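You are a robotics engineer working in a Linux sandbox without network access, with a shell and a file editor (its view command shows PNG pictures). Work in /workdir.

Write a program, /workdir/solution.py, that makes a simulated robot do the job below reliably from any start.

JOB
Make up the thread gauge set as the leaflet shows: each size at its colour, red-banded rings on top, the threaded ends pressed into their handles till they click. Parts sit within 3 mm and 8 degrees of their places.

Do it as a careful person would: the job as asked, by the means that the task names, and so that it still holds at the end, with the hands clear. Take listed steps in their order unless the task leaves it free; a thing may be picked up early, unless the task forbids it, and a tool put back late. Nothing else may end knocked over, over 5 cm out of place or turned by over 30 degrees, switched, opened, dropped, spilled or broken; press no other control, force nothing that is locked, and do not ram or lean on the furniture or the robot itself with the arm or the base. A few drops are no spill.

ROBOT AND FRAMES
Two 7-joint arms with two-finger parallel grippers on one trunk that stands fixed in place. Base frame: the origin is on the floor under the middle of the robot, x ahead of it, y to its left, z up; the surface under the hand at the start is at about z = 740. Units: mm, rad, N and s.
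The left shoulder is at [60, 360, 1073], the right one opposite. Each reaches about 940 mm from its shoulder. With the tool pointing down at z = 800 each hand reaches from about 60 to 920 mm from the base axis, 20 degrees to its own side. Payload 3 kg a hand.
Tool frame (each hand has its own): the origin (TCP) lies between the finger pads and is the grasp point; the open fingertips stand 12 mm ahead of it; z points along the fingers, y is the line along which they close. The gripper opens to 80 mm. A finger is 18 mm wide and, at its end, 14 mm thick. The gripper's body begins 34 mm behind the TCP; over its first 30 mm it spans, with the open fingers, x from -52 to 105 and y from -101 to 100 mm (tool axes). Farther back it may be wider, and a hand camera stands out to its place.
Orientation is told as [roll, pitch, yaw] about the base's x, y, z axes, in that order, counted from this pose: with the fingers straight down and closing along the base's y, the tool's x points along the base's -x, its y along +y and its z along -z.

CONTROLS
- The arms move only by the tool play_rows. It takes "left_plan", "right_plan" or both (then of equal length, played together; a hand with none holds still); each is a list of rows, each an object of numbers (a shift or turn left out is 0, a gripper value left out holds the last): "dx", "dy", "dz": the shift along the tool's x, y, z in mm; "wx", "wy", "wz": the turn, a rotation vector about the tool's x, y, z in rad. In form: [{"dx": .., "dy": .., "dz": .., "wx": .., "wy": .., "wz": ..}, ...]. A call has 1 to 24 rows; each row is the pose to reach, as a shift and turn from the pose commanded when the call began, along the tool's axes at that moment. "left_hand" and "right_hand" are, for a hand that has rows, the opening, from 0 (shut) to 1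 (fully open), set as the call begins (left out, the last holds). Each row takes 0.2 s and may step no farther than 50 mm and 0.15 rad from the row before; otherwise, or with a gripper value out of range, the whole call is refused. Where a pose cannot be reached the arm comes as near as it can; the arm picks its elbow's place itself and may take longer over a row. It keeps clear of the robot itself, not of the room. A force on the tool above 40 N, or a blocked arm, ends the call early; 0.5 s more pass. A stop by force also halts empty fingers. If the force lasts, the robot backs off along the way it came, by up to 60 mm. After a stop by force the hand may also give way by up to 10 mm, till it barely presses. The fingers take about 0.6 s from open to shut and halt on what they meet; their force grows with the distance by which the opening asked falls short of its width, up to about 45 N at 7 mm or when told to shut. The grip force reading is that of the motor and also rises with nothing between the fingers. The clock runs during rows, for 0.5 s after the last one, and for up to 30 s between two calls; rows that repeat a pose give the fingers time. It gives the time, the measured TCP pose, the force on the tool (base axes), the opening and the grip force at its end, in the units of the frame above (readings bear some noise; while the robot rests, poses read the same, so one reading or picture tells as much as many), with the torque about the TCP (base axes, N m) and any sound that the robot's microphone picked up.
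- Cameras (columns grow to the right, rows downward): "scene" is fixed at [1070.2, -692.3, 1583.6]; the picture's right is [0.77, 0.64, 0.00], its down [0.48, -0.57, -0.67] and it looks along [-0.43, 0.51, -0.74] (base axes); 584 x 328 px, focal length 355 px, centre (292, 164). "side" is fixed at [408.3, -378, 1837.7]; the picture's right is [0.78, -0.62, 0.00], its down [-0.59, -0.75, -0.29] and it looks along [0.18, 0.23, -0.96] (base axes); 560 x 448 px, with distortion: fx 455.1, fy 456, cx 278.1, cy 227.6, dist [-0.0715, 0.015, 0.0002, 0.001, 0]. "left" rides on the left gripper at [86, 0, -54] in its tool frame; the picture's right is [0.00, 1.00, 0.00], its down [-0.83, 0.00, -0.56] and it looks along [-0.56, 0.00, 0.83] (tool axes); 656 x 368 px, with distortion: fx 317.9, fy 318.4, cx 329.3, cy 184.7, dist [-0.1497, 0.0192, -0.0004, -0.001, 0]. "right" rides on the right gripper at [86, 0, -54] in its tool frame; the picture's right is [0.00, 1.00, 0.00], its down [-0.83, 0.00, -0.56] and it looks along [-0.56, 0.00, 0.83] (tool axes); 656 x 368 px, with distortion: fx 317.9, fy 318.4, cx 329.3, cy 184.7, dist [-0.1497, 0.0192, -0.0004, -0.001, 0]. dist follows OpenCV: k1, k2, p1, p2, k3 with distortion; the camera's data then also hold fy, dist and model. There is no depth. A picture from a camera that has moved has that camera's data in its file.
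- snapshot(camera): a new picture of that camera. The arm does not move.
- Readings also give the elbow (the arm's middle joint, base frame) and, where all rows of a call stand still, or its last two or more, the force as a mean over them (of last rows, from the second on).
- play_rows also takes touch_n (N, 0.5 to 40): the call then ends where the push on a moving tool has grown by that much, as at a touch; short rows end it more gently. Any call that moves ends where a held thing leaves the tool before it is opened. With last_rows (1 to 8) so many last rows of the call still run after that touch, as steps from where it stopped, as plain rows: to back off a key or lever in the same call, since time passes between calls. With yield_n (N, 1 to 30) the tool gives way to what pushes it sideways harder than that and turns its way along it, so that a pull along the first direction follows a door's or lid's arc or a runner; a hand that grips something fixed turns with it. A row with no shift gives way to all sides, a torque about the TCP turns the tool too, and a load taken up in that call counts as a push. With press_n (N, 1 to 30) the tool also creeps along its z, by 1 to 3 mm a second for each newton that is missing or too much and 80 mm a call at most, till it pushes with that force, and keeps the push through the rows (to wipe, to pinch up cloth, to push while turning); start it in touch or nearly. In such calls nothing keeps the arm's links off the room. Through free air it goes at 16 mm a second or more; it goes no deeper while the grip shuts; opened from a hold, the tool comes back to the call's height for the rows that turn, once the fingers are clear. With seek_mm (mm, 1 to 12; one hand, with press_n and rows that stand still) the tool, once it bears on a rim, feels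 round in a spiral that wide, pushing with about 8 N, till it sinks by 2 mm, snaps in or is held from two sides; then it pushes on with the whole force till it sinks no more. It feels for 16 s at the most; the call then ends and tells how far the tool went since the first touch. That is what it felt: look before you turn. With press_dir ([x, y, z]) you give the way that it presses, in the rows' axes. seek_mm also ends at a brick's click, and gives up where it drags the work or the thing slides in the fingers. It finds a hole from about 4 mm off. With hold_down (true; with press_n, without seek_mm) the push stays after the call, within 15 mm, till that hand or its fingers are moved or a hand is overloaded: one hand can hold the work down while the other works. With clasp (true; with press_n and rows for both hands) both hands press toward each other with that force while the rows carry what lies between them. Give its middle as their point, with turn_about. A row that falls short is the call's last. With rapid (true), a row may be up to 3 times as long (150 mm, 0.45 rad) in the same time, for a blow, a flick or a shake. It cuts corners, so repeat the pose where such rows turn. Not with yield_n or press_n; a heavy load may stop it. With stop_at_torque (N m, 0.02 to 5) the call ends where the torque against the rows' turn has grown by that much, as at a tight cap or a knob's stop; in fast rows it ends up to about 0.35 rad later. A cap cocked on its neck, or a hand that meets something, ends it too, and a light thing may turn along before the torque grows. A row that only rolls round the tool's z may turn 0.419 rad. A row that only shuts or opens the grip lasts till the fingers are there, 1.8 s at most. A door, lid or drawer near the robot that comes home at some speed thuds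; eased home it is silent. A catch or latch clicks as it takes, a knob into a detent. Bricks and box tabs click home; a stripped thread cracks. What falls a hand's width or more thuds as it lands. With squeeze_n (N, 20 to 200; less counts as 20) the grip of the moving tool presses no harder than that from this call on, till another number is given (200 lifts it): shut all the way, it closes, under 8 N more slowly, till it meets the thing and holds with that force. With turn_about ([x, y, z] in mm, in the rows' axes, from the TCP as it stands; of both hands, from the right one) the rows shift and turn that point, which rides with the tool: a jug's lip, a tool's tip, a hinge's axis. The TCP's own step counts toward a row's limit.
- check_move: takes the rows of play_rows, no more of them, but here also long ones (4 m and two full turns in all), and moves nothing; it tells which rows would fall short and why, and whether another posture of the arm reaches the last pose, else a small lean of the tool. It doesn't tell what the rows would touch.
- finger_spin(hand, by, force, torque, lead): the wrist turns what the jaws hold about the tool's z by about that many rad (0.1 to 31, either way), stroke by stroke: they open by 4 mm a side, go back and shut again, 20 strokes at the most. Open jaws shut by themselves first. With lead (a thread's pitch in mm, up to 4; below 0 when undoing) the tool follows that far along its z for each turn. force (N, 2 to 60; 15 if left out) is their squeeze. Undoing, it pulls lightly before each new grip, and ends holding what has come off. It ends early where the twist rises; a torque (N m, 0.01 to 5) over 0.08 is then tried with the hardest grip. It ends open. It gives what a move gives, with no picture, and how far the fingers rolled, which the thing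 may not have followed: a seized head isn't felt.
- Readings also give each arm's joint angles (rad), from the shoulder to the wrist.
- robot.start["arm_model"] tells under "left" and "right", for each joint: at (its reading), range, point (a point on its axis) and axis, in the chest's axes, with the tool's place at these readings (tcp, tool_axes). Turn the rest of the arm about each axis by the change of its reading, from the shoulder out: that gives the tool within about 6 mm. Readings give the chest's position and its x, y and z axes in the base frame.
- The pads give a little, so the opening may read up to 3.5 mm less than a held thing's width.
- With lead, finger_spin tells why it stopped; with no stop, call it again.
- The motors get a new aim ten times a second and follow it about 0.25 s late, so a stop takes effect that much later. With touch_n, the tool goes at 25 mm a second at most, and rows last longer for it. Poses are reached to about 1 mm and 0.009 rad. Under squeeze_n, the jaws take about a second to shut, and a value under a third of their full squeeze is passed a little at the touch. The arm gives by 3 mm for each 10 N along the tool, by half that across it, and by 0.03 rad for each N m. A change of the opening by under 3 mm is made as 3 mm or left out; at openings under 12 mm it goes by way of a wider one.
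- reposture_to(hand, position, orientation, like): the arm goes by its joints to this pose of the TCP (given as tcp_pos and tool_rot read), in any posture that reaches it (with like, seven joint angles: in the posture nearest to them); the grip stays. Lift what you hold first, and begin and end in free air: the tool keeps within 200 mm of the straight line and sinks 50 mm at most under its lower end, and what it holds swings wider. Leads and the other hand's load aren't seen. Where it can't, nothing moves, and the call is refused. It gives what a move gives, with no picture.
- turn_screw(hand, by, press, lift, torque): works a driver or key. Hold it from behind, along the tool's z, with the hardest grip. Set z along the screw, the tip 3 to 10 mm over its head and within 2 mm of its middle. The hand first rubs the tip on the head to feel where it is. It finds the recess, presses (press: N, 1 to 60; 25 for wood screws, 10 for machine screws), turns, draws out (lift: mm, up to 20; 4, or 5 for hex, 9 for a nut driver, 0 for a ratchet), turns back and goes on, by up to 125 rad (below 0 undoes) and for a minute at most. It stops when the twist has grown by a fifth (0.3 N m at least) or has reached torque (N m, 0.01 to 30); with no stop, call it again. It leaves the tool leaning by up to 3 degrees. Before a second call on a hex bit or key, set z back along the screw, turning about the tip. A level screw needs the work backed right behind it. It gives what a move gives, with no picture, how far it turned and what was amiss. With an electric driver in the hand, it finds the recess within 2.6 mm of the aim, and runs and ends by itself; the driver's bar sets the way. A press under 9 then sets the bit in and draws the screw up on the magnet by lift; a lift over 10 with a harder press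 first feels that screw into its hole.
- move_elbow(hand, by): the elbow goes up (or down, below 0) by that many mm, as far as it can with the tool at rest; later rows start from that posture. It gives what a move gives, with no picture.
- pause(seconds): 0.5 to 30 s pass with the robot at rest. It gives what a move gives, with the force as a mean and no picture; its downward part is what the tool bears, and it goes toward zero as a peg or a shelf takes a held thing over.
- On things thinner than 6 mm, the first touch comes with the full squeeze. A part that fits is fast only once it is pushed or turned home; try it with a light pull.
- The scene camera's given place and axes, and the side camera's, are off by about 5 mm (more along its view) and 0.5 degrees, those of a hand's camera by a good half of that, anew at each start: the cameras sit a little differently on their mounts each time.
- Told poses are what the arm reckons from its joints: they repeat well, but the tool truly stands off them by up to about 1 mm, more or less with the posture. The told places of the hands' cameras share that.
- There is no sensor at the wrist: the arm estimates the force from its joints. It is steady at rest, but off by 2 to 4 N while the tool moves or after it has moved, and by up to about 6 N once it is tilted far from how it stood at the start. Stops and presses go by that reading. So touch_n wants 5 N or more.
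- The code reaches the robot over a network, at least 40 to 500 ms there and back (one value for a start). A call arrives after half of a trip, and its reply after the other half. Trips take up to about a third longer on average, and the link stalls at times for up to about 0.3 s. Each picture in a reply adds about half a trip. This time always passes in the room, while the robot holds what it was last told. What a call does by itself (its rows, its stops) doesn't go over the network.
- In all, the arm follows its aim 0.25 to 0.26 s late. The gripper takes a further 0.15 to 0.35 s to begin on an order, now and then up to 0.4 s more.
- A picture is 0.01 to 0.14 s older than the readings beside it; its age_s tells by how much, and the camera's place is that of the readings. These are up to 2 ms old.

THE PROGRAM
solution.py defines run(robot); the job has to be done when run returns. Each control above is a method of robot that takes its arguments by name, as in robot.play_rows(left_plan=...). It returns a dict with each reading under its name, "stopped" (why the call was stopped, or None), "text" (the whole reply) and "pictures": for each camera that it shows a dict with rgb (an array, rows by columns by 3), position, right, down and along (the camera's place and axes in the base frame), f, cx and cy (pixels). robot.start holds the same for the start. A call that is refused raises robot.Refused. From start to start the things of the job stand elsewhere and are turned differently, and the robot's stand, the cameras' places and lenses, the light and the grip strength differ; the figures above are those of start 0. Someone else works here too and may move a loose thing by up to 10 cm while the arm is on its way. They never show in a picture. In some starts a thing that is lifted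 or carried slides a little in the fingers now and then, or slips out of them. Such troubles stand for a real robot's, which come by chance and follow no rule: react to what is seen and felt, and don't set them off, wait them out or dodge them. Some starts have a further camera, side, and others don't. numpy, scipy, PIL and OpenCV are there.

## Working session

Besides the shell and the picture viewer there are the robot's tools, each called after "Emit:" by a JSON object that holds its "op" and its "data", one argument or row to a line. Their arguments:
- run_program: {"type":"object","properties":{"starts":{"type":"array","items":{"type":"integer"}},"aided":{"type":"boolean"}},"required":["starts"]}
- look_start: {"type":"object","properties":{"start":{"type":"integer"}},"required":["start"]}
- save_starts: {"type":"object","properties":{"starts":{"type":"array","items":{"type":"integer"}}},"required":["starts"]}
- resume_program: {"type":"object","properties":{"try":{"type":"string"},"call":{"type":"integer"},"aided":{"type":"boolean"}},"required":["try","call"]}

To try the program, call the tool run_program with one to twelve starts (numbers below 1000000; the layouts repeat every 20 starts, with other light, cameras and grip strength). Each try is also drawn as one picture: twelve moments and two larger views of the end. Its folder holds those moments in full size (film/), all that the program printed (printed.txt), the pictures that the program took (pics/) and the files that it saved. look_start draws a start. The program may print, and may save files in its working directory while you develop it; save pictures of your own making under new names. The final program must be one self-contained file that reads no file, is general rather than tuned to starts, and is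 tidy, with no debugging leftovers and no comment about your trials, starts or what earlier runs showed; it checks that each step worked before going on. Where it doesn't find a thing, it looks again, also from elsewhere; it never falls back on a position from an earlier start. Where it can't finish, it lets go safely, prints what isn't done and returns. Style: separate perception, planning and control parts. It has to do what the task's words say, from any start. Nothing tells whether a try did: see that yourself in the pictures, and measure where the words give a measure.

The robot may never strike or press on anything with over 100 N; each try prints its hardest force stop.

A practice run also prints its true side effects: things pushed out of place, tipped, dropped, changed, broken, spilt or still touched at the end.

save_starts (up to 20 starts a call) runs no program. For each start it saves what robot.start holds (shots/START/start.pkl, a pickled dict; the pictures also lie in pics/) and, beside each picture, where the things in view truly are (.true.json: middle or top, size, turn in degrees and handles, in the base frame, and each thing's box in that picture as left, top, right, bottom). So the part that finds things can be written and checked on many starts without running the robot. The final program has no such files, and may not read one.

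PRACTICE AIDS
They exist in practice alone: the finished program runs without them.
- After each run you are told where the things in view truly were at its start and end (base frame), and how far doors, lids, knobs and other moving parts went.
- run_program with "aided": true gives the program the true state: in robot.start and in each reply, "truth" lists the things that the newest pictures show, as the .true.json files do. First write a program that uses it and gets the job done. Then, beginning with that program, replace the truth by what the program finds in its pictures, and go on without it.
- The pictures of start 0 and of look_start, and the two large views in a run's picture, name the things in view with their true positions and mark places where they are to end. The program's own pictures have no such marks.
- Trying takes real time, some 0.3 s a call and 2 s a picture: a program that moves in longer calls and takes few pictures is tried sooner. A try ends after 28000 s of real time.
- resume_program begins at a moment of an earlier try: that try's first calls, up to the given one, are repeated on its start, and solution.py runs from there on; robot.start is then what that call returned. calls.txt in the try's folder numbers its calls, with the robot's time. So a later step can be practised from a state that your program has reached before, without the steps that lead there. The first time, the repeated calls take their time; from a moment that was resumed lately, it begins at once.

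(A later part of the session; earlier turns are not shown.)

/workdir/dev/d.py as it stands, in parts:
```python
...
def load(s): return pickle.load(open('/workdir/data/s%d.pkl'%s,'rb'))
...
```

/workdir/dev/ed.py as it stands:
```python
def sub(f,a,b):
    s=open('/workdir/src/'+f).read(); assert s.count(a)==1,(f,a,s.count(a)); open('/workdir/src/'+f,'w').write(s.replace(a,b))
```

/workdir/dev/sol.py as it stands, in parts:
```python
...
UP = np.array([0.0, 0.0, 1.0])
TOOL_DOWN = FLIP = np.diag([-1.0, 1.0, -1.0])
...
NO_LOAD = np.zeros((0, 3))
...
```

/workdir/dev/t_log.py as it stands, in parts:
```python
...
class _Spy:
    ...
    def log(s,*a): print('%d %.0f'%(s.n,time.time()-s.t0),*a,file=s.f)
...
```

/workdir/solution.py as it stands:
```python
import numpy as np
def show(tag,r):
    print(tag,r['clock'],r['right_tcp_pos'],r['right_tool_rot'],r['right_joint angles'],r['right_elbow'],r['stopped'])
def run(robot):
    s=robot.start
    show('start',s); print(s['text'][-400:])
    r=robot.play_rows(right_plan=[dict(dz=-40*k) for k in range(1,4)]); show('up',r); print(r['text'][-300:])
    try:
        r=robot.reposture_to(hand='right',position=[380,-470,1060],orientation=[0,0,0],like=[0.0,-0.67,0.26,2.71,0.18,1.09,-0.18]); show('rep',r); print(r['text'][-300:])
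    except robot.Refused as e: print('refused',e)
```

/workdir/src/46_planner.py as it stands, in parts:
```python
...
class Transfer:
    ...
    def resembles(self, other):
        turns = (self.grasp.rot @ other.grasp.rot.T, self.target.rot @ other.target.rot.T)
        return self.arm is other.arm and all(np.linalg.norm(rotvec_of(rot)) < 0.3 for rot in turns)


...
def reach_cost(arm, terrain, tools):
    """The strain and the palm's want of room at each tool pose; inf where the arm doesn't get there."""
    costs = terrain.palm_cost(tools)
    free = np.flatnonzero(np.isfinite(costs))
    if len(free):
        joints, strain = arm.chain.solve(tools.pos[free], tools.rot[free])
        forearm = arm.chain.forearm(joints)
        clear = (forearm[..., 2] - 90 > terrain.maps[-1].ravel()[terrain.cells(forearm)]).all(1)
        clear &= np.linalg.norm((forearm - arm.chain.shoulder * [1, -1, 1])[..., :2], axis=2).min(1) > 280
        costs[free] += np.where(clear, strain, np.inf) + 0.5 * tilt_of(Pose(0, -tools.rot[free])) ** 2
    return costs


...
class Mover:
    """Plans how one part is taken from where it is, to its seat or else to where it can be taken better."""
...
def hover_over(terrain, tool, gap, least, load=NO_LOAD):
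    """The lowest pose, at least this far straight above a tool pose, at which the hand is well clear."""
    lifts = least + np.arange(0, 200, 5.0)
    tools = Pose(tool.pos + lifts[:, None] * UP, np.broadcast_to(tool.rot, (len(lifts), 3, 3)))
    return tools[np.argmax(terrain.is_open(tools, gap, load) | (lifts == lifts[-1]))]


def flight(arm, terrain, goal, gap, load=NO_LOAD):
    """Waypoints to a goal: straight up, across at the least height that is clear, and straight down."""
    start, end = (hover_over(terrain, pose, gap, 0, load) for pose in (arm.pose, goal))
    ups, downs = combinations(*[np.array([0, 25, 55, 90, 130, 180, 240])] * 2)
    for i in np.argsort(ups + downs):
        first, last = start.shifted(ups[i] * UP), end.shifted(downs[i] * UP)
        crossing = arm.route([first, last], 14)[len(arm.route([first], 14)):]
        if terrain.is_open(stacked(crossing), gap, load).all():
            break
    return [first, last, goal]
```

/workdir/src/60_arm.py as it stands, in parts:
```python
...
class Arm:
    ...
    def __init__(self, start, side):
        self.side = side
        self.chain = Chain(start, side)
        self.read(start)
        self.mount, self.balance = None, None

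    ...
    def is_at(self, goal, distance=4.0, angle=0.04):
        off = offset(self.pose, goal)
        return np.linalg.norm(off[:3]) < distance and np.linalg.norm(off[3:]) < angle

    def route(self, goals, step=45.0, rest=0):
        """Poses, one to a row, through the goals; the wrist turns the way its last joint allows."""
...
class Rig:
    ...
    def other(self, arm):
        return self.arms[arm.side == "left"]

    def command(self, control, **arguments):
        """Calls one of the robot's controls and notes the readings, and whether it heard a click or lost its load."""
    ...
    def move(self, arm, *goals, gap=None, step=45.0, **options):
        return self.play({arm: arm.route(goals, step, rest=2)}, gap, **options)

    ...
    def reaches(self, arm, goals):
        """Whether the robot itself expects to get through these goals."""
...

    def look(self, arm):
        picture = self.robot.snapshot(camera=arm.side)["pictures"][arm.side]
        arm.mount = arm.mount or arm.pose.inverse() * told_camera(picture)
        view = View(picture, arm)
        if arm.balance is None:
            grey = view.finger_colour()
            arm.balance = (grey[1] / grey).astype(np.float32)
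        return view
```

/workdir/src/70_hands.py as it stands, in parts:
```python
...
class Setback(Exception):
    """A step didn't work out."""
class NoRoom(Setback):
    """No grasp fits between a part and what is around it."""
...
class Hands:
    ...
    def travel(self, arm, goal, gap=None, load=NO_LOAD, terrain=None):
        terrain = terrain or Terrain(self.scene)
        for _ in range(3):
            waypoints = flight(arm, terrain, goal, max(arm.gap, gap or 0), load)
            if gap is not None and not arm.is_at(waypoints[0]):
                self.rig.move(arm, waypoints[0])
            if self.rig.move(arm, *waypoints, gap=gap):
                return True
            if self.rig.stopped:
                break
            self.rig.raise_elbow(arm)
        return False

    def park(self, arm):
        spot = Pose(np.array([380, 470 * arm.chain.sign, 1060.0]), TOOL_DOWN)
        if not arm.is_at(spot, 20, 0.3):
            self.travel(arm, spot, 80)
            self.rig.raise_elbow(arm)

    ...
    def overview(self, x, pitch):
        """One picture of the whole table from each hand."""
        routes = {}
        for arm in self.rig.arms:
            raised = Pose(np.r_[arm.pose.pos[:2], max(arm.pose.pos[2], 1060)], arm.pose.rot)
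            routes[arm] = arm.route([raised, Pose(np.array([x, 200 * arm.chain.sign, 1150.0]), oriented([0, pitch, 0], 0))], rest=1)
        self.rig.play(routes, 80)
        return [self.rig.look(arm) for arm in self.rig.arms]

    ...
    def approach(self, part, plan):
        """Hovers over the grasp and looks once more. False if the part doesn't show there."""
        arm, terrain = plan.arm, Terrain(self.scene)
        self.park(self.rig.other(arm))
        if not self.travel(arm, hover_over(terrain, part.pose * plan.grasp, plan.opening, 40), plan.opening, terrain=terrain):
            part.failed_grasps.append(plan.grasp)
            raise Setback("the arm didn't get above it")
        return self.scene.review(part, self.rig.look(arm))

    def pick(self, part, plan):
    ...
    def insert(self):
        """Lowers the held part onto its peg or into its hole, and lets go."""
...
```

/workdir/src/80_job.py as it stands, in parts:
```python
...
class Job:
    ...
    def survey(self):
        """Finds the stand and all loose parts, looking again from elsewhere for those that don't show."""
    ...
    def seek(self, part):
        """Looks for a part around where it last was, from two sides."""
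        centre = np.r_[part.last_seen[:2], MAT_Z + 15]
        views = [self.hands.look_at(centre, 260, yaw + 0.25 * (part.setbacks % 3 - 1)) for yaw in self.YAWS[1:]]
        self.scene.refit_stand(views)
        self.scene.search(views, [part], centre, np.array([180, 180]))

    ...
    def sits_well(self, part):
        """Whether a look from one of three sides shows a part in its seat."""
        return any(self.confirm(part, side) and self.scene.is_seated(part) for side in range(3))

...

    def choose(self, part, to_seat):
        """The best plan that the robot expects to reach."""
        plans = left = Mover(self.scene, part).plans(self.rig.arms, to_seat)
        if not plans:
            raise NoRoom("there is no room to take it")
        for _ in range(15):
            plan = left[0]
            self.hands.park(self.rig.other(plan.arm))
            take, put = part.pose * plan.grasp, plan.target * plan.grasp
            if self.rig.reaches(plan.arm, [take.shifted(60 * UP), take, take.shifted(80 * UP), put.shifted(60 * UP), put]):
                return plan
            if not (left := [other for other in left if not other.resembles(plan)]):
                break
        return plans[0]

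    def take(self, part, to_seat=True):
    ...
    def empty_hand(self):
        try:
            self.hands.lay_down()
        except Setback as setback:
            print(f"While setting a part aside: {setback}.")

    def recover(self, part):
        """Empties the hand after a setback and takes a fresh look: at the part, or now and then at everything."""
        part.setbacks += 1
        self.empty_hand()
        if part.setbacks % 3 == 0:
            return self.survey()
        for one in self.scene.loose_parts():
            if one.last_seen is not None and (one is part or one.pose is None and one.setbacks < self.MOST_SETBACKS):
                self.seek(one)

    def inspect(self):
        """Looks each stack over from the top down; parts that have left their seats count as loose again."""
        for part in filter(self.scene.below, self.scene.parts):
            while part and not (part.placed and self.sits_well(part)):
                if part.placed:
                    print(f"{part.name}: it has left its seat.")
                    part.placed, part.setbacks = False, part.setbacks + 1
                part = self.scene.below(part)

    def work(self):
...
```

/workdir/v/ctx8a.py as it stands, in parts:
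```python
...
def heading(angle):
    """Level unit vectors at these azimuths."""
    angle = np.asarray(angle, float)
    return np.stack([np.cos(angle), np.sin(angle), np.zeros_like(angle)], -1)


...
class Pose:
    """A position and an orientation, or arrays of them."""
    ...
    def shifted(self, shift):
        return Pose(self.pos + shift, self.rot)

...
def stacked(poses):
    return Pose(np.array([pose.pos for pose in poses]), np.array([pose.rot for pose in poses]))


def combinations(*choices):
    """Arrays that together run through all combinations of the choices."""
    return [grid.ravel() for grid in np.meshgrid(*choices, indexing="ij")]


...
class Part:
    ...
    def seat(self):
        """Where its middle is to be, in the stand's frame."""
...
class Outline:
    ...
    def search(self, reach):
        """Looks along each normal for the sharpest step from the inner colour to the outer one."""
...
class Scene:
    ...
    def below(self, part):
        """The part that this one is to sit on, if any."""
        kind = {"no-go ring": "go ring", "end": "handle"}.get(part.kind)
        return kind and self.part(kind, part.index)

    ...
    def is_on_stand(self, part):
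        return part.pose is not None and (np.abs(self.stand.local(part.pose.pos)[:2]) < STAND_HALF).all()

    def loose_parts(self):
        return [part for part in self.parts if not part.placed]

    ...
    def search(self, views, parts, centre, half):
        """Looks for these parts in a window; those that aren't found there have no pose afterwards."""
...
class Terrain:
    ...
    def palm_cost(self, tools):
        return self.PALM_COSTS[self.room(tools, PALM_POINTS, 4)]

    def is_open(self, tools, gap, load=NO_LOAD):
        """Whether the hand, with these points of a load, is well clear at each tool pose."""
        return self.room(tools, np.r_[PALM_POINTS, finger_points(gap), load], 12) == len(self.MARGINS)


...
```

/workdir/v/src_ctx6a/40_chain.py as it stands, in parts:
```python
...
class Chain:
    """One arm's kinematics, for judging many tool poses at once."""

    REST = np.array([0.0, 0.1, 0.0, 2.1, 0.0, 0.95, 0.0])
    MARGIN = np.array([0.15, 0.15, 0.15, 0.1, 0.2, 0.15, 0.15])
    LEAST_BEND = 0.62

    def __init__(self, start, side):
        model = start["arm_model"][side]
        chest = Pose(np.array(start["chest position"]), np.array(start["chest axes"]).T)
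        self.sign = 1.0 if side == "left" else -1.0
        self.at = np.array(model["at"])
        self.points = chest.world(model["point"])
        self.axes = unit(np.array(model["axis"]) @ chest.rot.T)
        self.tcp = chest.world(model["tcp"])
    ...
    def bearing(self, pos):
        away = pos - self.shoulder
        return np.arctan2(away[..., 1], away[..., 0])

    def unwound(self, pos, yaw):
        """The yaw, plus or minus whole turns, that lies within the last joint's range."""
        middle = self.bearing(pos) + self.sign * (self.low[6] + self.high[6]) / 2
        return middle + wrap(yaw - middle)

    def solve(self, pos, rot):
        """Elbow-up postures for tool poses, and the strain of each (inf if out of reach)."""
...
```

View /workdir/v/m.png

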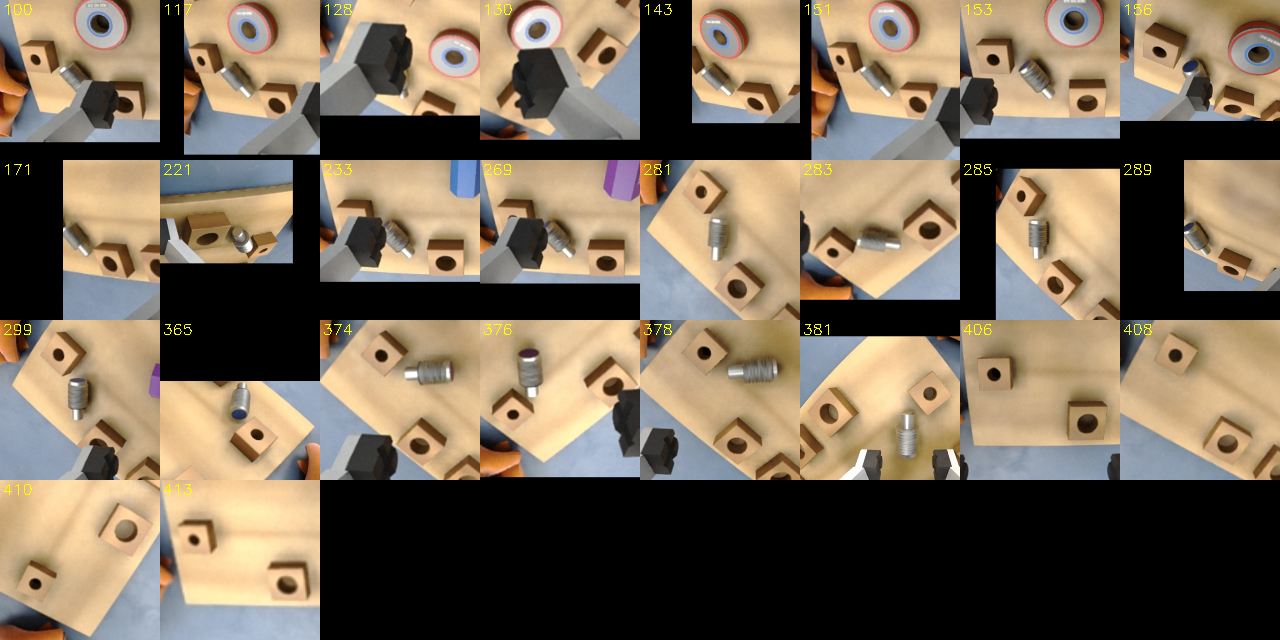

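```bash
cd /workdir && sed -n 355,378p runs/026_start64/calls.txt | awk '{printf "%s:%s:%s ", $1,$2,$4}'; echo; ls runs/026_start64/pics | grep -E "^3[5-7][0-9]_.*png" | tr '\n' ' '; python3 - <<'E'
import cv2,numpy as np,glob,json
fs=[f for f in sorted(glob.glob('/workdir/runs/026_start64/pics/3[67]?_*.png'))][:4]
for f in fs: j=json.load(open(f[:-3]+'json')); print(f[-14:],j['position'],j['along'])
ims=[cv2.resize(cv2.imread(f),(560,314)) for f in fs]
cv2.imwrite('/workdir/v/m.png',np.vstack([np.hstack(ims[:2]),np.hstack(ims[2:])]))
E
cat src/44_grasps.py; grep -h "left the tool" runs/0{17,18,19,23}_*/log.txt | cut -c1-150
```

```text
355:689.0:play_rows 356:691.5:play_rows 357:692.8:play_rows 358:696.8:play_rows 359:697.1:snapshot 360:701.0:play_rows 361:701.2:snapshot 362:704.3:play_rows 363:704.5:snapshot 364:709.3:play_rows 365:709.5:snapshot 366:714.3:play_rows 367:714.6:snapshot 368:715.0:snapshot 369:719.3:play_rows 370:719.5:snapshot 371:720.0:snapshot 372:722.8:play_rows 373:723.1:snapshot 374:723.5:snapshot 375:726.1:play_rows 376:726.4:snapshot 377:726.9:snapshot 378:729.2:play_rows 
357_left.png 360_right.png 365_right.png 374_right.png 376_right.png 378_right.png /360_right.png [373.1, -473.9, 946.5] [0.2936, -0.0031, -0.956]
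/365_right.png [427.6, -473.2, 911.4] [0.1986, 0.2334, -0.9519]
/374_right.png [419.8, -429.5, 1015.8] [0.2044, 0.2153, -0.9549]
/376_right.png [419.6, -319.7, 1015.4] [0.2012, -0.2099, -0.9568]
# ======================================================================================
# Planning: grasps
# ======================================================================================

@dataclass
class Grasps:
    """Tool poses in a part's frame, the part's width between the pads, and how poor each grip is."""

    tools: Pose
    widths: np.ndarray
    costs: np.ndarray

    def __getitem__(self, index):
        return Grasps(self.tools[index], self.widths[index], self.costs[index])

    def __add__(self, other):
        tools = Pose(np.r_[self.tools.pos, other.tools.pos], np.r_[self.tools.rot, other.tools.rot])
        return Grasps(tools, np.r_[self.widths, other.widths], np.r_[self.costs, other.costs])


def across_axis(spins, pitches):
    """Tool orientations that close across a part's axis; at no pitch the tool comes from its top."""
    return turn_z(spins) @ turn(pitches[:, None] * [0, 1, 0]) @ TOOL_DOWN


def width_across(part, rots):
    if part.kind != "handle":
        return np.full(len(rots), part.width)
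    return np.round(2 * (part.pieces[2].corners @ rots[:, :2, 1].T).max(0), 1)


def upright_grasps(part):
    top = part.length / 2
    if part.is_ring:
        spins, pitches, lifts = combinations(np.radians(np.arange(0, 360, 15)), np.radians([0, -12, 12, -24, 24]), [1.5, 3.5])
        heights = fingertip_drop(pitches) + lifts - top
        costs = 2 * np.abs(pitches) + (lifts - 1.5) * 6 / part.length
    else:
        step = 30 if part.kind == "handle" else 15
        spins, pitches, depths = combinations(np.radians(np.arange(0, 360, step)), np.radians([0, -15, 15, -30, 30, -45, 45]), [9, 3])
        heights, costs = top - depths, 1.5 * np.abs(pitches) + 0.1 * (9 - depths)
    rots = across_axis(spins, pitches)
    widths = width_across(part, rots)
    return Grasps(Pose(heights[:, None] * UP, rots), widths, costs + 3 * (widths > part.width + 1))


def seated_low(part, up, rots, spots, lifts, widths):
    """Grasps of a lying part at these spots on its axis, with the fingertips lifted this far off its floor."""
    tilts = np.arccos(np.clip(-rots[:, :, 2] @ up, -1, 1))
    rises = np.maximum(fingertip_drop(tilts) + lifts - part.width / 2, 0)
    bites = 9.4 * np.cos(tilts) + 9 * np.sin(tilts) - rises
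    contacts = np.minimum(18, np.maximum(bites, 0.1) * 2 / np.sin(2 * np.clip(tilts, 0.05, 1.5)))
    costs = 10 / contacts + 1.5 / np.maximum(bites - 1, 0.1) + 0.25 * (lifts < 1)
    grasps = Grasps(Pose(spots[:, None] * UP + rises[:, None] * up, rots), widths, costs)
    return grasps[(bites > 1.5) & ((rises > 0) | (lifts == lifts.max()))]


def lying_grasps(part, pose):
    """Grasps across the thick part of a lying part, at all slants."""
    up = pose.rot[2]
    best, others = (9, (4, 14, -1, 19)) if part.kind == "end" else (20, (28, 10, 0, -9))
    flips, pitches, spots, lifts = combinations([0, 1], np.radians([38, 45, 52, 60, 68, 75, 82, 90, 105, 120, 135]),
                                                (best, *others), [0.4, 1.5, 4.0])
    rots = across_axis(np.arctan2(up[1], up[0]) + np.pi * flips, pitches * (1 - 2 * flips))
    grasps = seated_low(part, up, rots, spots, lifts, width_across(part, rots))
    grasps.costs += 0.004 * (grasps.tools.pos[:, 2] - best) ** 2 * (2 if part.kind == "end" else 0.5)
    return grasps


def stem_grasps(part, pose):
    """Grasps of a lying part by its narrow end, which only do to shift it."""
    up = pose.rot[2]
    flips, pitches, spots, lifts = combinations([0, 1], np.radians([60, 75, 90, 105, 120]),
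                                                np.array([3, -1]) - part.length / 2, [0.4, 1.5, 4.0])
    rots = across_axis(np.arctan2(up[1], up[0]) + np.pi * flips, pitches * (1 - 2 * flips))
    grasps = seated_low(part, up, rots, spots, lifts, np.full(len(rots), part.stem))
    grasps.costs += 1.5 + 0.2 * (3 - part.length / 2 - grasps.tools.pos[:, 2])
    return grasps


def lengthwise_grasps(part, pose):
    """Grasps of a lying part from tip to tip, which only do to shift it."""
    up = unit(pose.rot[2] * [1, 1, 0])
    side = np.cross(UP, up)
    flips, tilts, skews, offsets, lifts = combinations([-1, 1], np.radians([0, -20, 20]), np.radians([0, -9, 9]),
                                                       [0, -3.5, 3.5, -6.5, 6.5], [0.4, 1.5, 5, 12.6])
    rots = turn(skews[:, None] * up) @ turn(tilts[:, None] * UP) @ frame(-up, flips[:, None] * side)
    rises = fingertip_drop(tilts) + lifts - part.width / 2
    widths = np.round(part.length * np.cos(skews) + (part.stem + part.width) / 2 * np.abs(np.sin(skews)), 1)
    tools = Pose(rises[:, None] * up + offsets[:, None] * side, rots)
    stem_on_pad = ((-part.length / 2 * UP - tools.pos)[:, None] @ rots)[:, 0]
    overlaps = part.stem / 2 - np.maximum(np.abs(stem_on_pad[:, 0]) - 9, stem_on_pad[:, 2] - 9.4)
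    costs = 2.5 + 4 / np.clip(overlaps, 0.1, 8) + np.abs(tilts) + 4 * np.abs(skews) + 0.02 * offsets ** 2
    return Grasps(tools, widths, costs)[overlaps > 2.5]


def grasps_of(part, pose):
    if is_lying(pose):
        return lying_grasps(part, pose) + stem_grasps(part, pose) + lengthwise_grasps(part, pose)
    grasps = upright_grasps(part)
    return replace(grasps, tools=Pose(np.zeros(3), FLIP) * grasps.tools) if is_face_down(pose) else grasps
176 593     play l {} [539.5 -14.1 861. ] F [ 2.5  0.5 -0.3] g 0.0 stopped in row 7 (left hand): the held thing left the tool; the commanded pose is n
376 1273     play l {} [544.6  80.2 831.7] F [0.6 0.8 0.4] g 0.0 stopped in row 8 (left hand): the held thing left the tool; the commanded pose is now
307 877     play r {} [ 594.2 -336.5  849.1] F [-0.8 -0.8  1.4] g 0.0 stopped in row 5 (right hand): the held thing left the tool; the commanded pose 
376 1188     play l {} [658.1 182.9 824.5] F [-1.3 -0.1  0.1] g 0.0 stopped in row 8 (left hand): the held thing left the tool; the commanded pose is 
214 494     play l {} [652.6  80.5 830. ] F [ 1.   0.4 -2.4] g 0.0 stopped in row 3 (left hand): the held thing left the tool; the commanded pose is n
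322 736     play r {} [ 500.7 -345.3  823.1] F [ 1.3 -0.2  1.8] g 0.0 stopped in row 8 (right hand): the held thing left the tool; the commanded pose 
209 613     play l {} [554.9 177.2 832.6] F [2.6 0.3 0.4] g 0.0 stopped in row 11 (left hand): the held thing left the tool; the commanded pose is now
128 373     play r {} [ 540.3 -258.9  866.8] F [-0.8  0.5  2.3] g 0.0 stopped in row 8 (right hand): the held thing left the tool; the commanded pose 
324 1058     play r {} [ 559.8 -466.   791.7] F [-0.7  0.6  0.5] g 0.0 stopped in row 3 (right hand): the held thing left the tool; the commanded pose
183 478     play r {} [ 671.4 -276.2  808.2] F [ 0.4 -0.1 -1.6] g 64.8 stopped in row 4 (right hand): the held thing left the tool; the commanded pose
```

View /workdir/v/m.png

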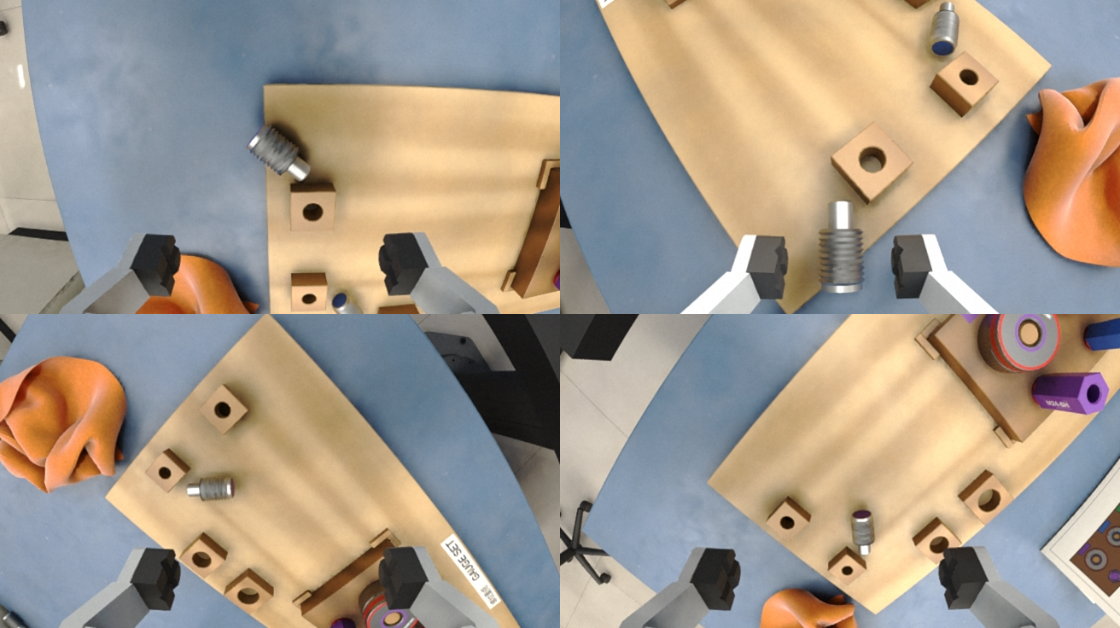

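```bash
cd /workdir && cp v/ctx8a.py solution.py; grep -H -E "^[0-9]+ [0-9]+ +(play|move)" runs/0{17,18,19,23,24}_*/log.txt | grep -E "short|move " | sed 's/log.txt//; s/runs.//' | sed -E 's/F \[[^]]*\]//; s/(right|left) hand out of reach, approached as far as the arm can//' | cut -c1-200 | head -50; echo; grep -h "check:" runs/0{17,18,19,23,24}_*/log.txt | grep -o -E "joint [0-9, ]+ at its end|too far[a-z ]*|keeps clear[a-z ]*|robot itself|out of reach" | sort | uniq -c; grep -c "check:" runs/0{17,18,19,23,24}_*/log.txt | tr '\n' ' '; cat dev/e19.py dev/ed.py dev/r.py
```

```text
017_start15/:323 1032     move l {'by': 200} [567.2 357.9 862.6]  g 79.4   
017_start17/:351 1089     move l {'by': 200} [510.2 259.5 864. ]  g 79.5   
018_start13/:390 1348     move r {'by': 200} [ 304.9 -743.7  851.7]  g 80.2   
018_start13/:393 1351     move r {'by': 200} [ 284.8 -748.1  938.4]  g 80.2   
018_start13/:396 1355     move r {'by': 200} [ 287.3 -735.4  939.3]  g 80.2   
018_start13/:420 1391     move r {'by': 200} [ 379.9 -469.7 1059. ]  g 80.2   
018_start13/:453 1515     move r {'by': 200} [ 603.3 -107.7  907.7]  g 80.2   
018_start21/:355 1142     move r {'by': 200} [ 380.2 -470.6 1060.5]  g 79.4   
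019_start20/:340 775     move l {'by': 200} [681.9 -85.6 953.1]  g 80.0   
019_start26/:238 539     move l {'by': 200} [ 380.2  470.3 1058.1]  g 80.1   
019_start26/:278 639     move r {'by': 200} [ 562.8 -155.3  905.7]  g 80.1   
019_start27/:122 323     play r {} [ 324.9 -313.5  815. ]  g 74.0   : row 6 (row 6: joint 4, 7 at its end (1 is at the shoulder); short by 2.0 mm and 0.105 rad)
019_start27/:123 324     move r {'by': 200} [ 324.8 -313.4  815. ]  g 74.0   
019_start27/:124 325     play r {} [ 326.9 -312.6  814.2]  g 74.0   : row 4 (row 4: joint 4, 7 at its end (1 is at the shoulder); short by 2.0 mm and 0.105 rad)
019_start27/:125 325     move r {'by': 200} [ 326.7 -312.6  814.3]  g 74.0   
019_start27/:126 326     play r {} [ 327.1 -311.7  813.4]  g 74.0   : row 4 (row 4: joint 4, 7 at its end (1 is at the shoulder); short by 2.0 mm and 0.105 rad)
019_start27/:127 327     move r {'by': 200} [ 327.  -311.6  813.5]  g 74.0   
019_start27/:129 333     move r {'by': 200} [ 319.5 -319.9  938.9]  g 80.1   
023_start41/:223 542     move r {'by': 200} [562.7 -83.9 905.2]  g 79.9   
023_start43/:212 618     move l {'by': 200} [548.9 170.6 939.7]  g 79.6   
023_start43/:267 780     move l {'by': 200} [614.  128.7 906.2]  g 79.9   
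023_start48/:269 812     move r {'by': 200} [ 488.5 -501.9  868.9]  g 80.0   
023_start48/:445 1578     move r {'by': 200} [ 553.4 -234.8  909.9]  g 79.7   
023_start52/:221 563     move r {'by': 200} [560.2  51.5 906.1]  g 79.9   
024_start0/:549 1521     move r {'by': 200} [ 643.4 -379.9  872.7]  g 79.9   
024_start0/:668 1848     move l {'by': 200} [676.4 -52.3 939.3]  g 79.6   
024_start2/:112 367     move r {'by': 200} [ 453.  -336.7  939.3]  g 80.0   
024_start2/:115 374     move r {'by': 200} [ 452.6 -324.   938.7]  g 80.0   
024_start4/:442 1149     move r {'by': 200} [ 554.1 -251.7  938.6]  g 79.6   
024_start4/:445 1154     move r {'by': 200} [ 554.2 -238.2  939. ]  g 79.6   
024_start4/:450 1166     move r {'by': 200} [ 514.3 -262.7  939.2]  g 79.6   
024_start4/:467 1209     move r {'by': 200} [ 495.1 -328.8  867. ]  g 80.0   
024_start4/:531 1429     move l {'by': 200} [548.3 323.1 939.3]  g 80.0   
024_start4/:534 1433     move l {'by': 200} [548.4 335.1 938.4]  g 80.0   
024_start4/:673 1669     move r {'by': 200} [ 515.8 -276.5  939.5]  g 79.6   
024_start4/:676 1673     move r {'by': 200} [ 512.1 -264.4  938.5]  g 79.6   
024_start4/:782 1834     move r {'by': 200} [ 512.4 -273.8  939.2]  g 79.6   
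024_start4/:785 1838     move r {'by': 200} [ 515.4 -261.2  938.9]  g 79.6   
024_start4/:839 1919     move r {'by': 200} [ 381.3 -470.9 1060.3]  g 79.6   
024_start4/:958 2110     move l {'by': 200} [547.1 324.7 939.2]  g 80.0   
024_start4/:1015 2204     move l {'by': 200} [547.2 322.7 938.7]  g 80.0   
024_start4/:1034 2238     move l {'by': 200} [ 381.2  470.6 1061.2]  g 80.0   
024_start6/:352 1022     move r {'by': 200} [ 558.8 -148.2  956.2]  g 80.1   
024_start6/:359 1057     move r {'by': 200} [ 559.6 -148.1  955.4]  g 80.1   
024_start6/:362 1063     move r {'by': 200} [ 379.9 -469.6 1060.5]  g 80.1   
024_start6/:433 1361     move r {'by': 200} [ 480.9 -500.6  880.7]  g 80.1   
024_start6/:447 1393     move r {'by': 200} [ 521.1 -320.5  938.4]  g 80.1   
024_start6/:450 1397     move r {'by': 200} [ 521.4 -307.7  938.6]  g 80.1   
024_start6/:453 1404     move r {'by': 200} [ 550.9 -341.8  869. ]  g 80.1   
024_start6/:472 1486     move r {'by': 200} [ 559.7 -227.2  956. ]  g 80.1   

     29 joint 2, 7 at its end
      1 joint 3, 5 at its end
     15 joint 4 at its end
      1 joint 4, 6, 7 at its end
      4 joint 4, 7 at its end
     22 joint 5, 6 at its end
      1 joint 5, 7 at its end
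      2 joint 6, 7 at its end
     81 joint 7 at its end
runs/017_start14/log.txt:6 runs/017_start15/log.txt:1 runs/017_start16/log.txt:9 runs/017_start17/log.txt:4 runs/017_start18/log.txt:0 runs/017_start19/log.txt:9 runs/018_start13/log.txt:1 runs/018_start21/log.txt:5 runs/018_start24/log.txt:2 runs/018_start3/log.txt:3 runs/018_start5/log.txt:4 runs/018_start8/log.txt:5 runs/019_start20/log.txt:0 runs/019_start22/log.txt:1 runs/019_start26/log.txt:2 runs/019_start27/log.txt:23 runs/019_start29/log.txt:9 runs/019_start30/log.txt:0 runs/023_start41/log.txt:5 runs/023_start43/log.txt:4 runs/023_start45/log.txt:1 runs/023_start48/log.txt:1 runs/023_start52/log.txt:1 runs/023_start53/log.txt:3 runs/024_start0/log.txt:3 runs/024_start2/log.txt:4 runs/024_start4/log.txt:5 runs/024_start6/log.txt:6 runs/024_start7/log.txt:33 runs/024_start9/log.txt:6 import sys,time; sys.path.insert(0,'dev')
from d import *
cv2.setNumThreads(1)
def scene_of(s):
    Z=pickle.load(open('v/scene%d.pkl'%s,'rb')); S=Scene(); S.stand=Pose(**Z['stand']); S.leaflet=Body(leaflet_body(ORIGIN).pieces,Pose(**Z['leaflet']))
    S.cloths=[Body([Prism(*q) for q in p],Pose(**o)) for p,o in Z['cloths']]
    D=load(s)
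    for p,z in zip(S.parts,Z['parts']): p.pose=z and Pose(**z)
    return S,[Arm(D['start'],x) for x in('left','right')]
def pitch(g): return np.degrees(np.arctan2(g.rot[2,0],-g.rot[2,2]))
if __name__=='__main__':
  for s in map(int,sys.argv[1:]):
    S,A=scene_of(s); out=[]; t=time.time()
    for kind in KINDS:
        for p in sorted([p for p in S.parts if p.kind==kind],key=lambda p:is_upright(p.pose)):
            for k in range(3):
                P=Mover(S,p).plans(A)
                if not P: out.append(p.name+' NONE'); p.pose=S.seat_of(p); break
                b=P[0]; tool=b.target*b.grasp
                if b.cost>4.5 or not b.to_seat or (b.cost>2.5 and is_upright(p.pose)): out.append('%s%d%s %s%.1f b%d o%.0f h%d'%(kind[0].upper(),p.size,'' if b.to_seat else '>',b.arm.side[0],b.cost,pitch(b.grasp),(b.opening-b.width)/2,b.grasp.pos[2])+(' a%d'%np.degrees(np.arctan2(tool.rot[1,2],tool.rot[0,2])) if b.to_seat else ' w%d'%b.width))
                p.pose=b.target
                if b.to_seat: break
            p.placed=True
    print(s,round(time.time()-t),' | '.join(out),flush=True)
def sub(f,a,b):
    s=open('/workdir/src/'+f).read(); assert s.count(a)==1,(f,a,s.count(a)); open('/workdir/src/'+f,'w').write(s.replace(a,b))
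# offline helpers for logged runs
import sys,pickle,glob,os; sys.path.insert(0,'/workdir/dev')
from d import *
def rec(run,n): return pickle.load(open('/workdir/runs/%s/v/%04d.pkl'%(run,n),'rb'))
def numbers(run): return sorted(int(os.path.basename(f)[:4]) for f in glob.glob('/workdir/runs/%s/v/*.pkl'%run))
def view(run,n):
    R=rec(run,n); p=dict(R['pic']); p['rgb']=cv2.imdecode(p['rgb'],1)
    a=types.SimpleNamespace(side=R['side'],pose=Pose(**R['pose']),gap=R['gap'],mount=Pose(**R['mount']),balance=R['balance'])
    v=View(p,a); v.R=R; v.n=n; v.run=run; return v
def scene_of(v):
    sc=Scene(); sc.stand=Pose(**v.R['stand'])
    for p in sc.parts:
        po,pl=v.R['parts'][p.name]; p.pose=po and Pose(**po); p.placed=pl
    return sc
def named(sc,name): return next(p for p in sc.parts if p.name==name)
def crop(v,pt,h=50,zoom=3,bodies=()):
    im=draw(v,bodies,around(v,np.array(pt,float),h),zoom)
    cv2.putText(im,'%s/%d'%(v.run[-7:].replace('start',''),v.n),(3,14),0,.45,(0,255,255),1); return im
def sheet(ims,cols,fn):
    h=max(i.shape[0] for i in ims); w=max(i.shape[1] for i in ims)
    out=np.zeros((h*((len(ims)+cols-1)//cols),w*cols,3),np.uint8)
    for k,i in enumerate(ims): out[k//cols*h:k//cols*h+i.shape[0],k%cols*w:k%cols*w+i.shape[1]]=i
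    cv2.imwrite('/workdir/v/'+fn,out)
RUNS=sorted(os.path.basename(d) for d in glob.glob('/workdir/runs/0*') if int(os.path.basename(d)[:3])>=14 and os.path.exists(d+'/v'))
def true_stand(R0,run):
    import re
    m=re.search(r'SURVEY \[ *([-\d.]+) +([-\d.]+)',open('/workdir/runs/%s/log.txt'%run).read())
    return np.array([round((float(m[1])-10)/50)*50+10,round((float(m[2])-15)/50)*50+15,0.])
try: MOUNTS=pickle.load(open('/workdir/v/mounts2.pkl','rb'))
except Exception: MOUNTS={}
_view=view
def view(run,n):
    v=_view(run,n)
    if run in MOUNTS:
        m=MOUNTS[run][v.R['side']]; v.arm.mount=Pose(m[0],m[1]); v.arm.balance=m[2]; v.place(v.arm.mount)
    return v
```

```bash
cd /workdir && cp -r src v/src_ctx8a && python3 - <<'E'
import re,glob,numpy as np
Q=[]
for f in glob.glob('runs/0[12]*/log.txt'):
    if int(f[5:8])<17: continue
    for l in open(f):
        if m:=re.search(r' q \[([^\]]*)\]',l): Q.append([float(x) for x in m[1].split()])
Q=np.array(Q); print(len(Q)); print(Q.min(0),Q.max(0)); print(np.sort(np.abs(Q[:,4]))[-12:],np.sort(np.abs(Q[:,2]))[-12:],np.sort(Q[:,3])[-12:],np.sort(Q[:,5])[:12])
E
cat > /tmp/e.py <<'E'
import sys; sys.path.insert(0,'/workdir/dev')
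from ed import sub
sub('40_chain.py','''    LEAST_BEND = 0.62
''','''    LEAST_BEND, HAND_LENGTH, LEAST_RADIUS = 0.62, 207.0, 315.0
''')
sub('40_chain.py','''    def unwound(self''','''    def crowding(self, tools):
        """By how much the wrist is too near the shoulder for the hand to go straight up and down at each tool pose."""
        away = tools.pos - self.HAND_LENGTH * tools.rot[..., 2] - self.shoulder
        return np.maximum(self.LEAST_RADIUS - np.linalg.norm(away[..., :2], axis=-1), 0)

    def unwound(self''')
sub('46_planner.py','''    costs = terrain.palm_cost(tools)
    free = np''','''    costs = terrain.palm_cost(tools) + arm.chain.crowding(tools) / 6
    free = np''')
sub('46_planner.py','''def flight(arm, terrain, goal, gap, load=NO_LOAD):
    """Waypoints to a goal: straight up, across at the least height that is clear, and straight down."""
    start, end = (hover_over(terrain, pose, gap, 0, load) for pose in (arm.pose, goal))
    ups, downs = combinations(*[np.array([0, 25, 55, 90, 130, 180, 240])] * 2)
    for i in np.argsort(ups + downs):
        first, last = start.shifted(ups[i] * UP), end.shifted(downs[i] * UP)
        crossing = arm.route([first, last], 14)[len(arm.route([first], 14)):]
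        if terrain.is_open(stacked(crossing), gap, load).all():
            break
    return [first, last, goal]''','''def way_across(arm, waypoints):
    """Tool poses all along the way from the first waypoint to the last."""
    return stacked(arm.route(waypoints, 14)[len(arm.route(waypoints[:1], 14)):])


def round_shoulder(arm, first, last):
    """Waypoints from one pose to another, bent outward where the straight way would crowd the shoulder."""
    way = way_across(arm, [first, last])
    crowding = arm.chain.crowding(way)
    if crowding.max() < max(crowding[0], crowding[-1]) + 8:
        return [first, last]
    nearest = way[crowding.argmax()]
    return [first, nearest.shifted((crowding.max() + 10) * heading(arm.chain.bearing(nearest.pos))), last]


def flight(arm, terrain, goal, gap, load=NO_LOAD):
    """Waypoints to a goal: straight up, across at the least height that is clear, and straight down."""
    start, end = (hover_over(terrain, pose, gap, 0, load) for pose in (arm.pose, goal))
    ups, downs = combinations(*[np.array([0, 25, 55, 90, 130, 180, 240])] * 2)
    for i in np.argsort(ups + downs):
        waypoints = round_shoulder(arm, start.shifted(ups[i] * UP), end.shifted(downs[i] * UP))
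        if terrain.is_open(way_across(arm, waypoints), gap, load).all():
            break
    return [*waypoints, goal]''')
sub('60_arm.py','''        self.chain = Chain(start, side)
''','''        self.chain = Chain(start, side)
        self.parking = Pose(np.array([380, 470 * self.chain.sign, 1060.0]), TOOL_DOWN)
''')
sub('60_arm.py','''    def look(self, arm):''','''    def untwist(self, arm):
        """Lifts an arm whose elbow or wrist has flipped over, and parks it in its usual posture."""
        if abs(arm.joints[2]) > 1.9 or abs(arm.joints[4]) > 2.5:
            self.move(arm, arm.pose.shifted(max(1000 - arm.pose.pos[2], 0) * UP))
            usual = arm.chain.solve(arm.parking.pos[None], arm.parking.rot[None])[0][0]
            self.command(self.robot.reposture_to, hand=arm.side, position=arm.parking.pos.tolist(), orientation=[0, 0, 0],
                         like=usual.tolist())

    def look(self, arm):''')
sub('70_hands.py','''        for _ in range(3):
            waypoints = flight''','''        for _ in range(3):
            self.rig.untwist(arm)
            waypoints = flight''')
sub('70_hands.py','''        spot = Pose(np.array([380, 470 * arm.chain.sign, 1060.0]), TOOL_DOWN)
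        if not arm.is_at(spot, 20, 0.3):
            self.travel(arm, spot, 80)
''','''        if not arm.is_at(arm.parking, 20, 0.3):
            self.travel(arm, arm.parking, 80)
''')
sub('70_hands.py','''        for arm in self.rig.arms:
            raised =''','''        for arm in self.rig.arms:
            self.rig.untwist(arm)
            raised =''')
sub('80_job.py','''    def choose(self, part, to_seat):
        """The best plan that the robot expects to reach."""
        plans = left = Mover(self.scene, part).plans(self.rig.arms, to_seat)
        if not plans:
            raise NoRoom("there is no room to take it")
        for _ in range(15):
            plan = left[0]
            self.hands.park(self.rig.other(plan.arm))
            take, put = part.pose * plan.grasp, plan.target * plan.grasp
            if self.rig.reaches(plan.arm, [take.shifted(60 * UP), take, take.shifted(80 * UP), put.shifted(60 * UP), put]):
                return plan
            if not (left := [other for other in left if not other.resembles(plan)]):
                break
        return plans[0]
''','''    def first_in_reach(self, plans):
        """The first of the best few unlike plans that the robot expects to reach, or None."""
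        for _ in range(15):
            if not plans:
                break
            plan = plans[0]
            self.hands.park(self.rig.other(plan.arm))
            take, put = plan.source * plan.grasp, plan.target * plan.grasp
            if self.rig.reaches(plan.arm, [take.shifted(60 * UP), take, take.shifted(80 * UP), put.shifted(60 * UP), put]):
                return plan
            plans = [other for other in plans if not other.resembles(plan)]
        return None

    def choose(self, part, to_seat):
        """The best plan within reach, if need be for the other arm."""
        mover = Mover(self.scene, part)
        plans = mover.plans(self.rig.arms, to_seat)
        if not plans:
            raise NoRoom("there is no room to take it")
        return self.first_in_reach(plans) or self.first_in_reach(mover.plans([self.rig.other(plans[0].arm)], to_seat)) or plans[0]
''')
sub('70_hands.py','''        part.failed_grasps.append(plan.grasp)
        raise Setback("it didn't go in")''','''        part.failed_grasps.append(plan.grasp)
        if part.kind == "end":
            self.scene.below(part).squared = False
        raise Setback("it didn't go in")''')
sub('80_job.py','''    def recover(self, part):
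        """Empties the hand after a setback and takes a fresh look: at the part, or now and then at everything."""
        part.setbacks += 1
        self.empty_hand()
        if part.setbacks % 3 == 0:
            return self.survey()
        for one in self.scene.loose_parts():
            if one.last_seen is not None and (one is part or one.pose is None and one.setbacks < self.MOST_SETBACKS):
                self.seek(one)

    def inspect(self):
        """Looks each stack over from the top down; parts that have left their seats count as loose again."""
        for part in filter(self.scene.below, self.scene.parts):
            while part and not (part.placed and self.sits_well(part)):
                if part.placed:
                    print(f"{part.name}: it has left its seat.")
                    part.placed, part.setbacks = False, part.setbacks + 1
                part = self.scene.below(part)
''','''    def stays_placed(self, part):
        """Whether a part is in its place, by a fresh look; one that has left its seat counts as loose again."""
        if part.placed and not self.sits_well(part):
            print(f"{part.name}: it has left its seat.")
            part.placed, part.setbacks = False, part.setbacks + 1
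        return part.placed

    def recover(self, part):
        """Empties the hand after a setback and takes a fresh look: at the part, or now and then at everything."""
        part.setbacks += 1
        self.empty_hand()
        if part.setbacks % 3 == 0:
            return self.survey()
        for one in self.scene.loose_parts():
            if one.last_seen is not None and (one is part or one.pose is None and one.setbacks < self.MOST_SETBACKS):
                self.seek(one)
        if part.kind == "end" and not self.scene.below(part).squared and not self.scene.is_on_stand(part):
            self.stays_placed(self.scene.below(part))

    def inspect(self):
        """Looks each stack over from the top down."""
        for part in filter(self.scene.below, self.scene.parts):
            while part and not self.stays_placed(part):
                part = self.scene.below(part)
''')
E
python3 /tmp/e.py && ./build.sh dev/t_log.py && python3 dev/unused.py; (python3 dev/e19.py 7 9 11 4 > /tmp/a.txt 2>&1 & python3 dev/e19.py 14 17 6 1 > /tmp/b.txt 2>&1; wait); cat /tmp/a.txt /tmp/b.txt
```

```text
1266
[-2.4 -1.4 -2.5  0.8 -2.1 -0.4 -3.3] [2.6 1.7 2.5 3.  2.  2.2 1.9]
[1.7 1.7 1.7 1.8 1.8 1.8 1.8 1.9 2.  2.  2.  2.1] [2.4 2.4 2.4 2.4 2.4 2.4 2.4 2.4 2.4 2.4 2.5 2.5] [2.9 2.9 2.9 2.9 2.9 2.9 2.9 3.  3.  3.  3.  3. ] [-0.4 -0.4 -0.3 -0.3 -0.3 -0.3 -0.3 -0.3 -0.3 -0.3 -0.3 -0.2]
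['__mul__', '__add__']
undefined set()
long []
7 34 N24> r9.1 b24 o8 h9 w57 | E12 l5.4 b82 o2 h9 a-135 | E16> l7.7 b180 o8 h0 w41 | E20> r7.4 b180 o8 h0 w43
9 27 E20> r7.7 b180 o8 h0 w43
11 23 H20> r6.9 b89 o8 h-34 w19 | E12 l4.6 b82 o8 h9 a-119
4 28 N24 r2.5 b24 o8 h9 a179 | H20> r9.1 b180 o2 h0 w75 | H24> r6.6 b-105 o8 h10 w33 | E12> l8.9 b-89 o8 h-16 w6 | E16 l5.0 b82 o8 h14 a14
14 28 E12 l5.4 b82 o2 h9 a-119 | E20> r7.3 b180 o8 h0 w43
17 27 E12 l4.6 b82 o8 h9 a-120 | E20 r5.6 b-68 o8 h9 a134
6 27 E12> l7.9 b89 o8 h-1 w12 | E20> r8.7 b90 o8 h0 w44
1 32 H24> r6.2 b-105 o8 h19 w33 | E16> l8.8 b110 o8 h0 w42 | E20> r8.1 b-90 o8 h0 w44 | E24> l7.3 b135 o8 h4 w24
```

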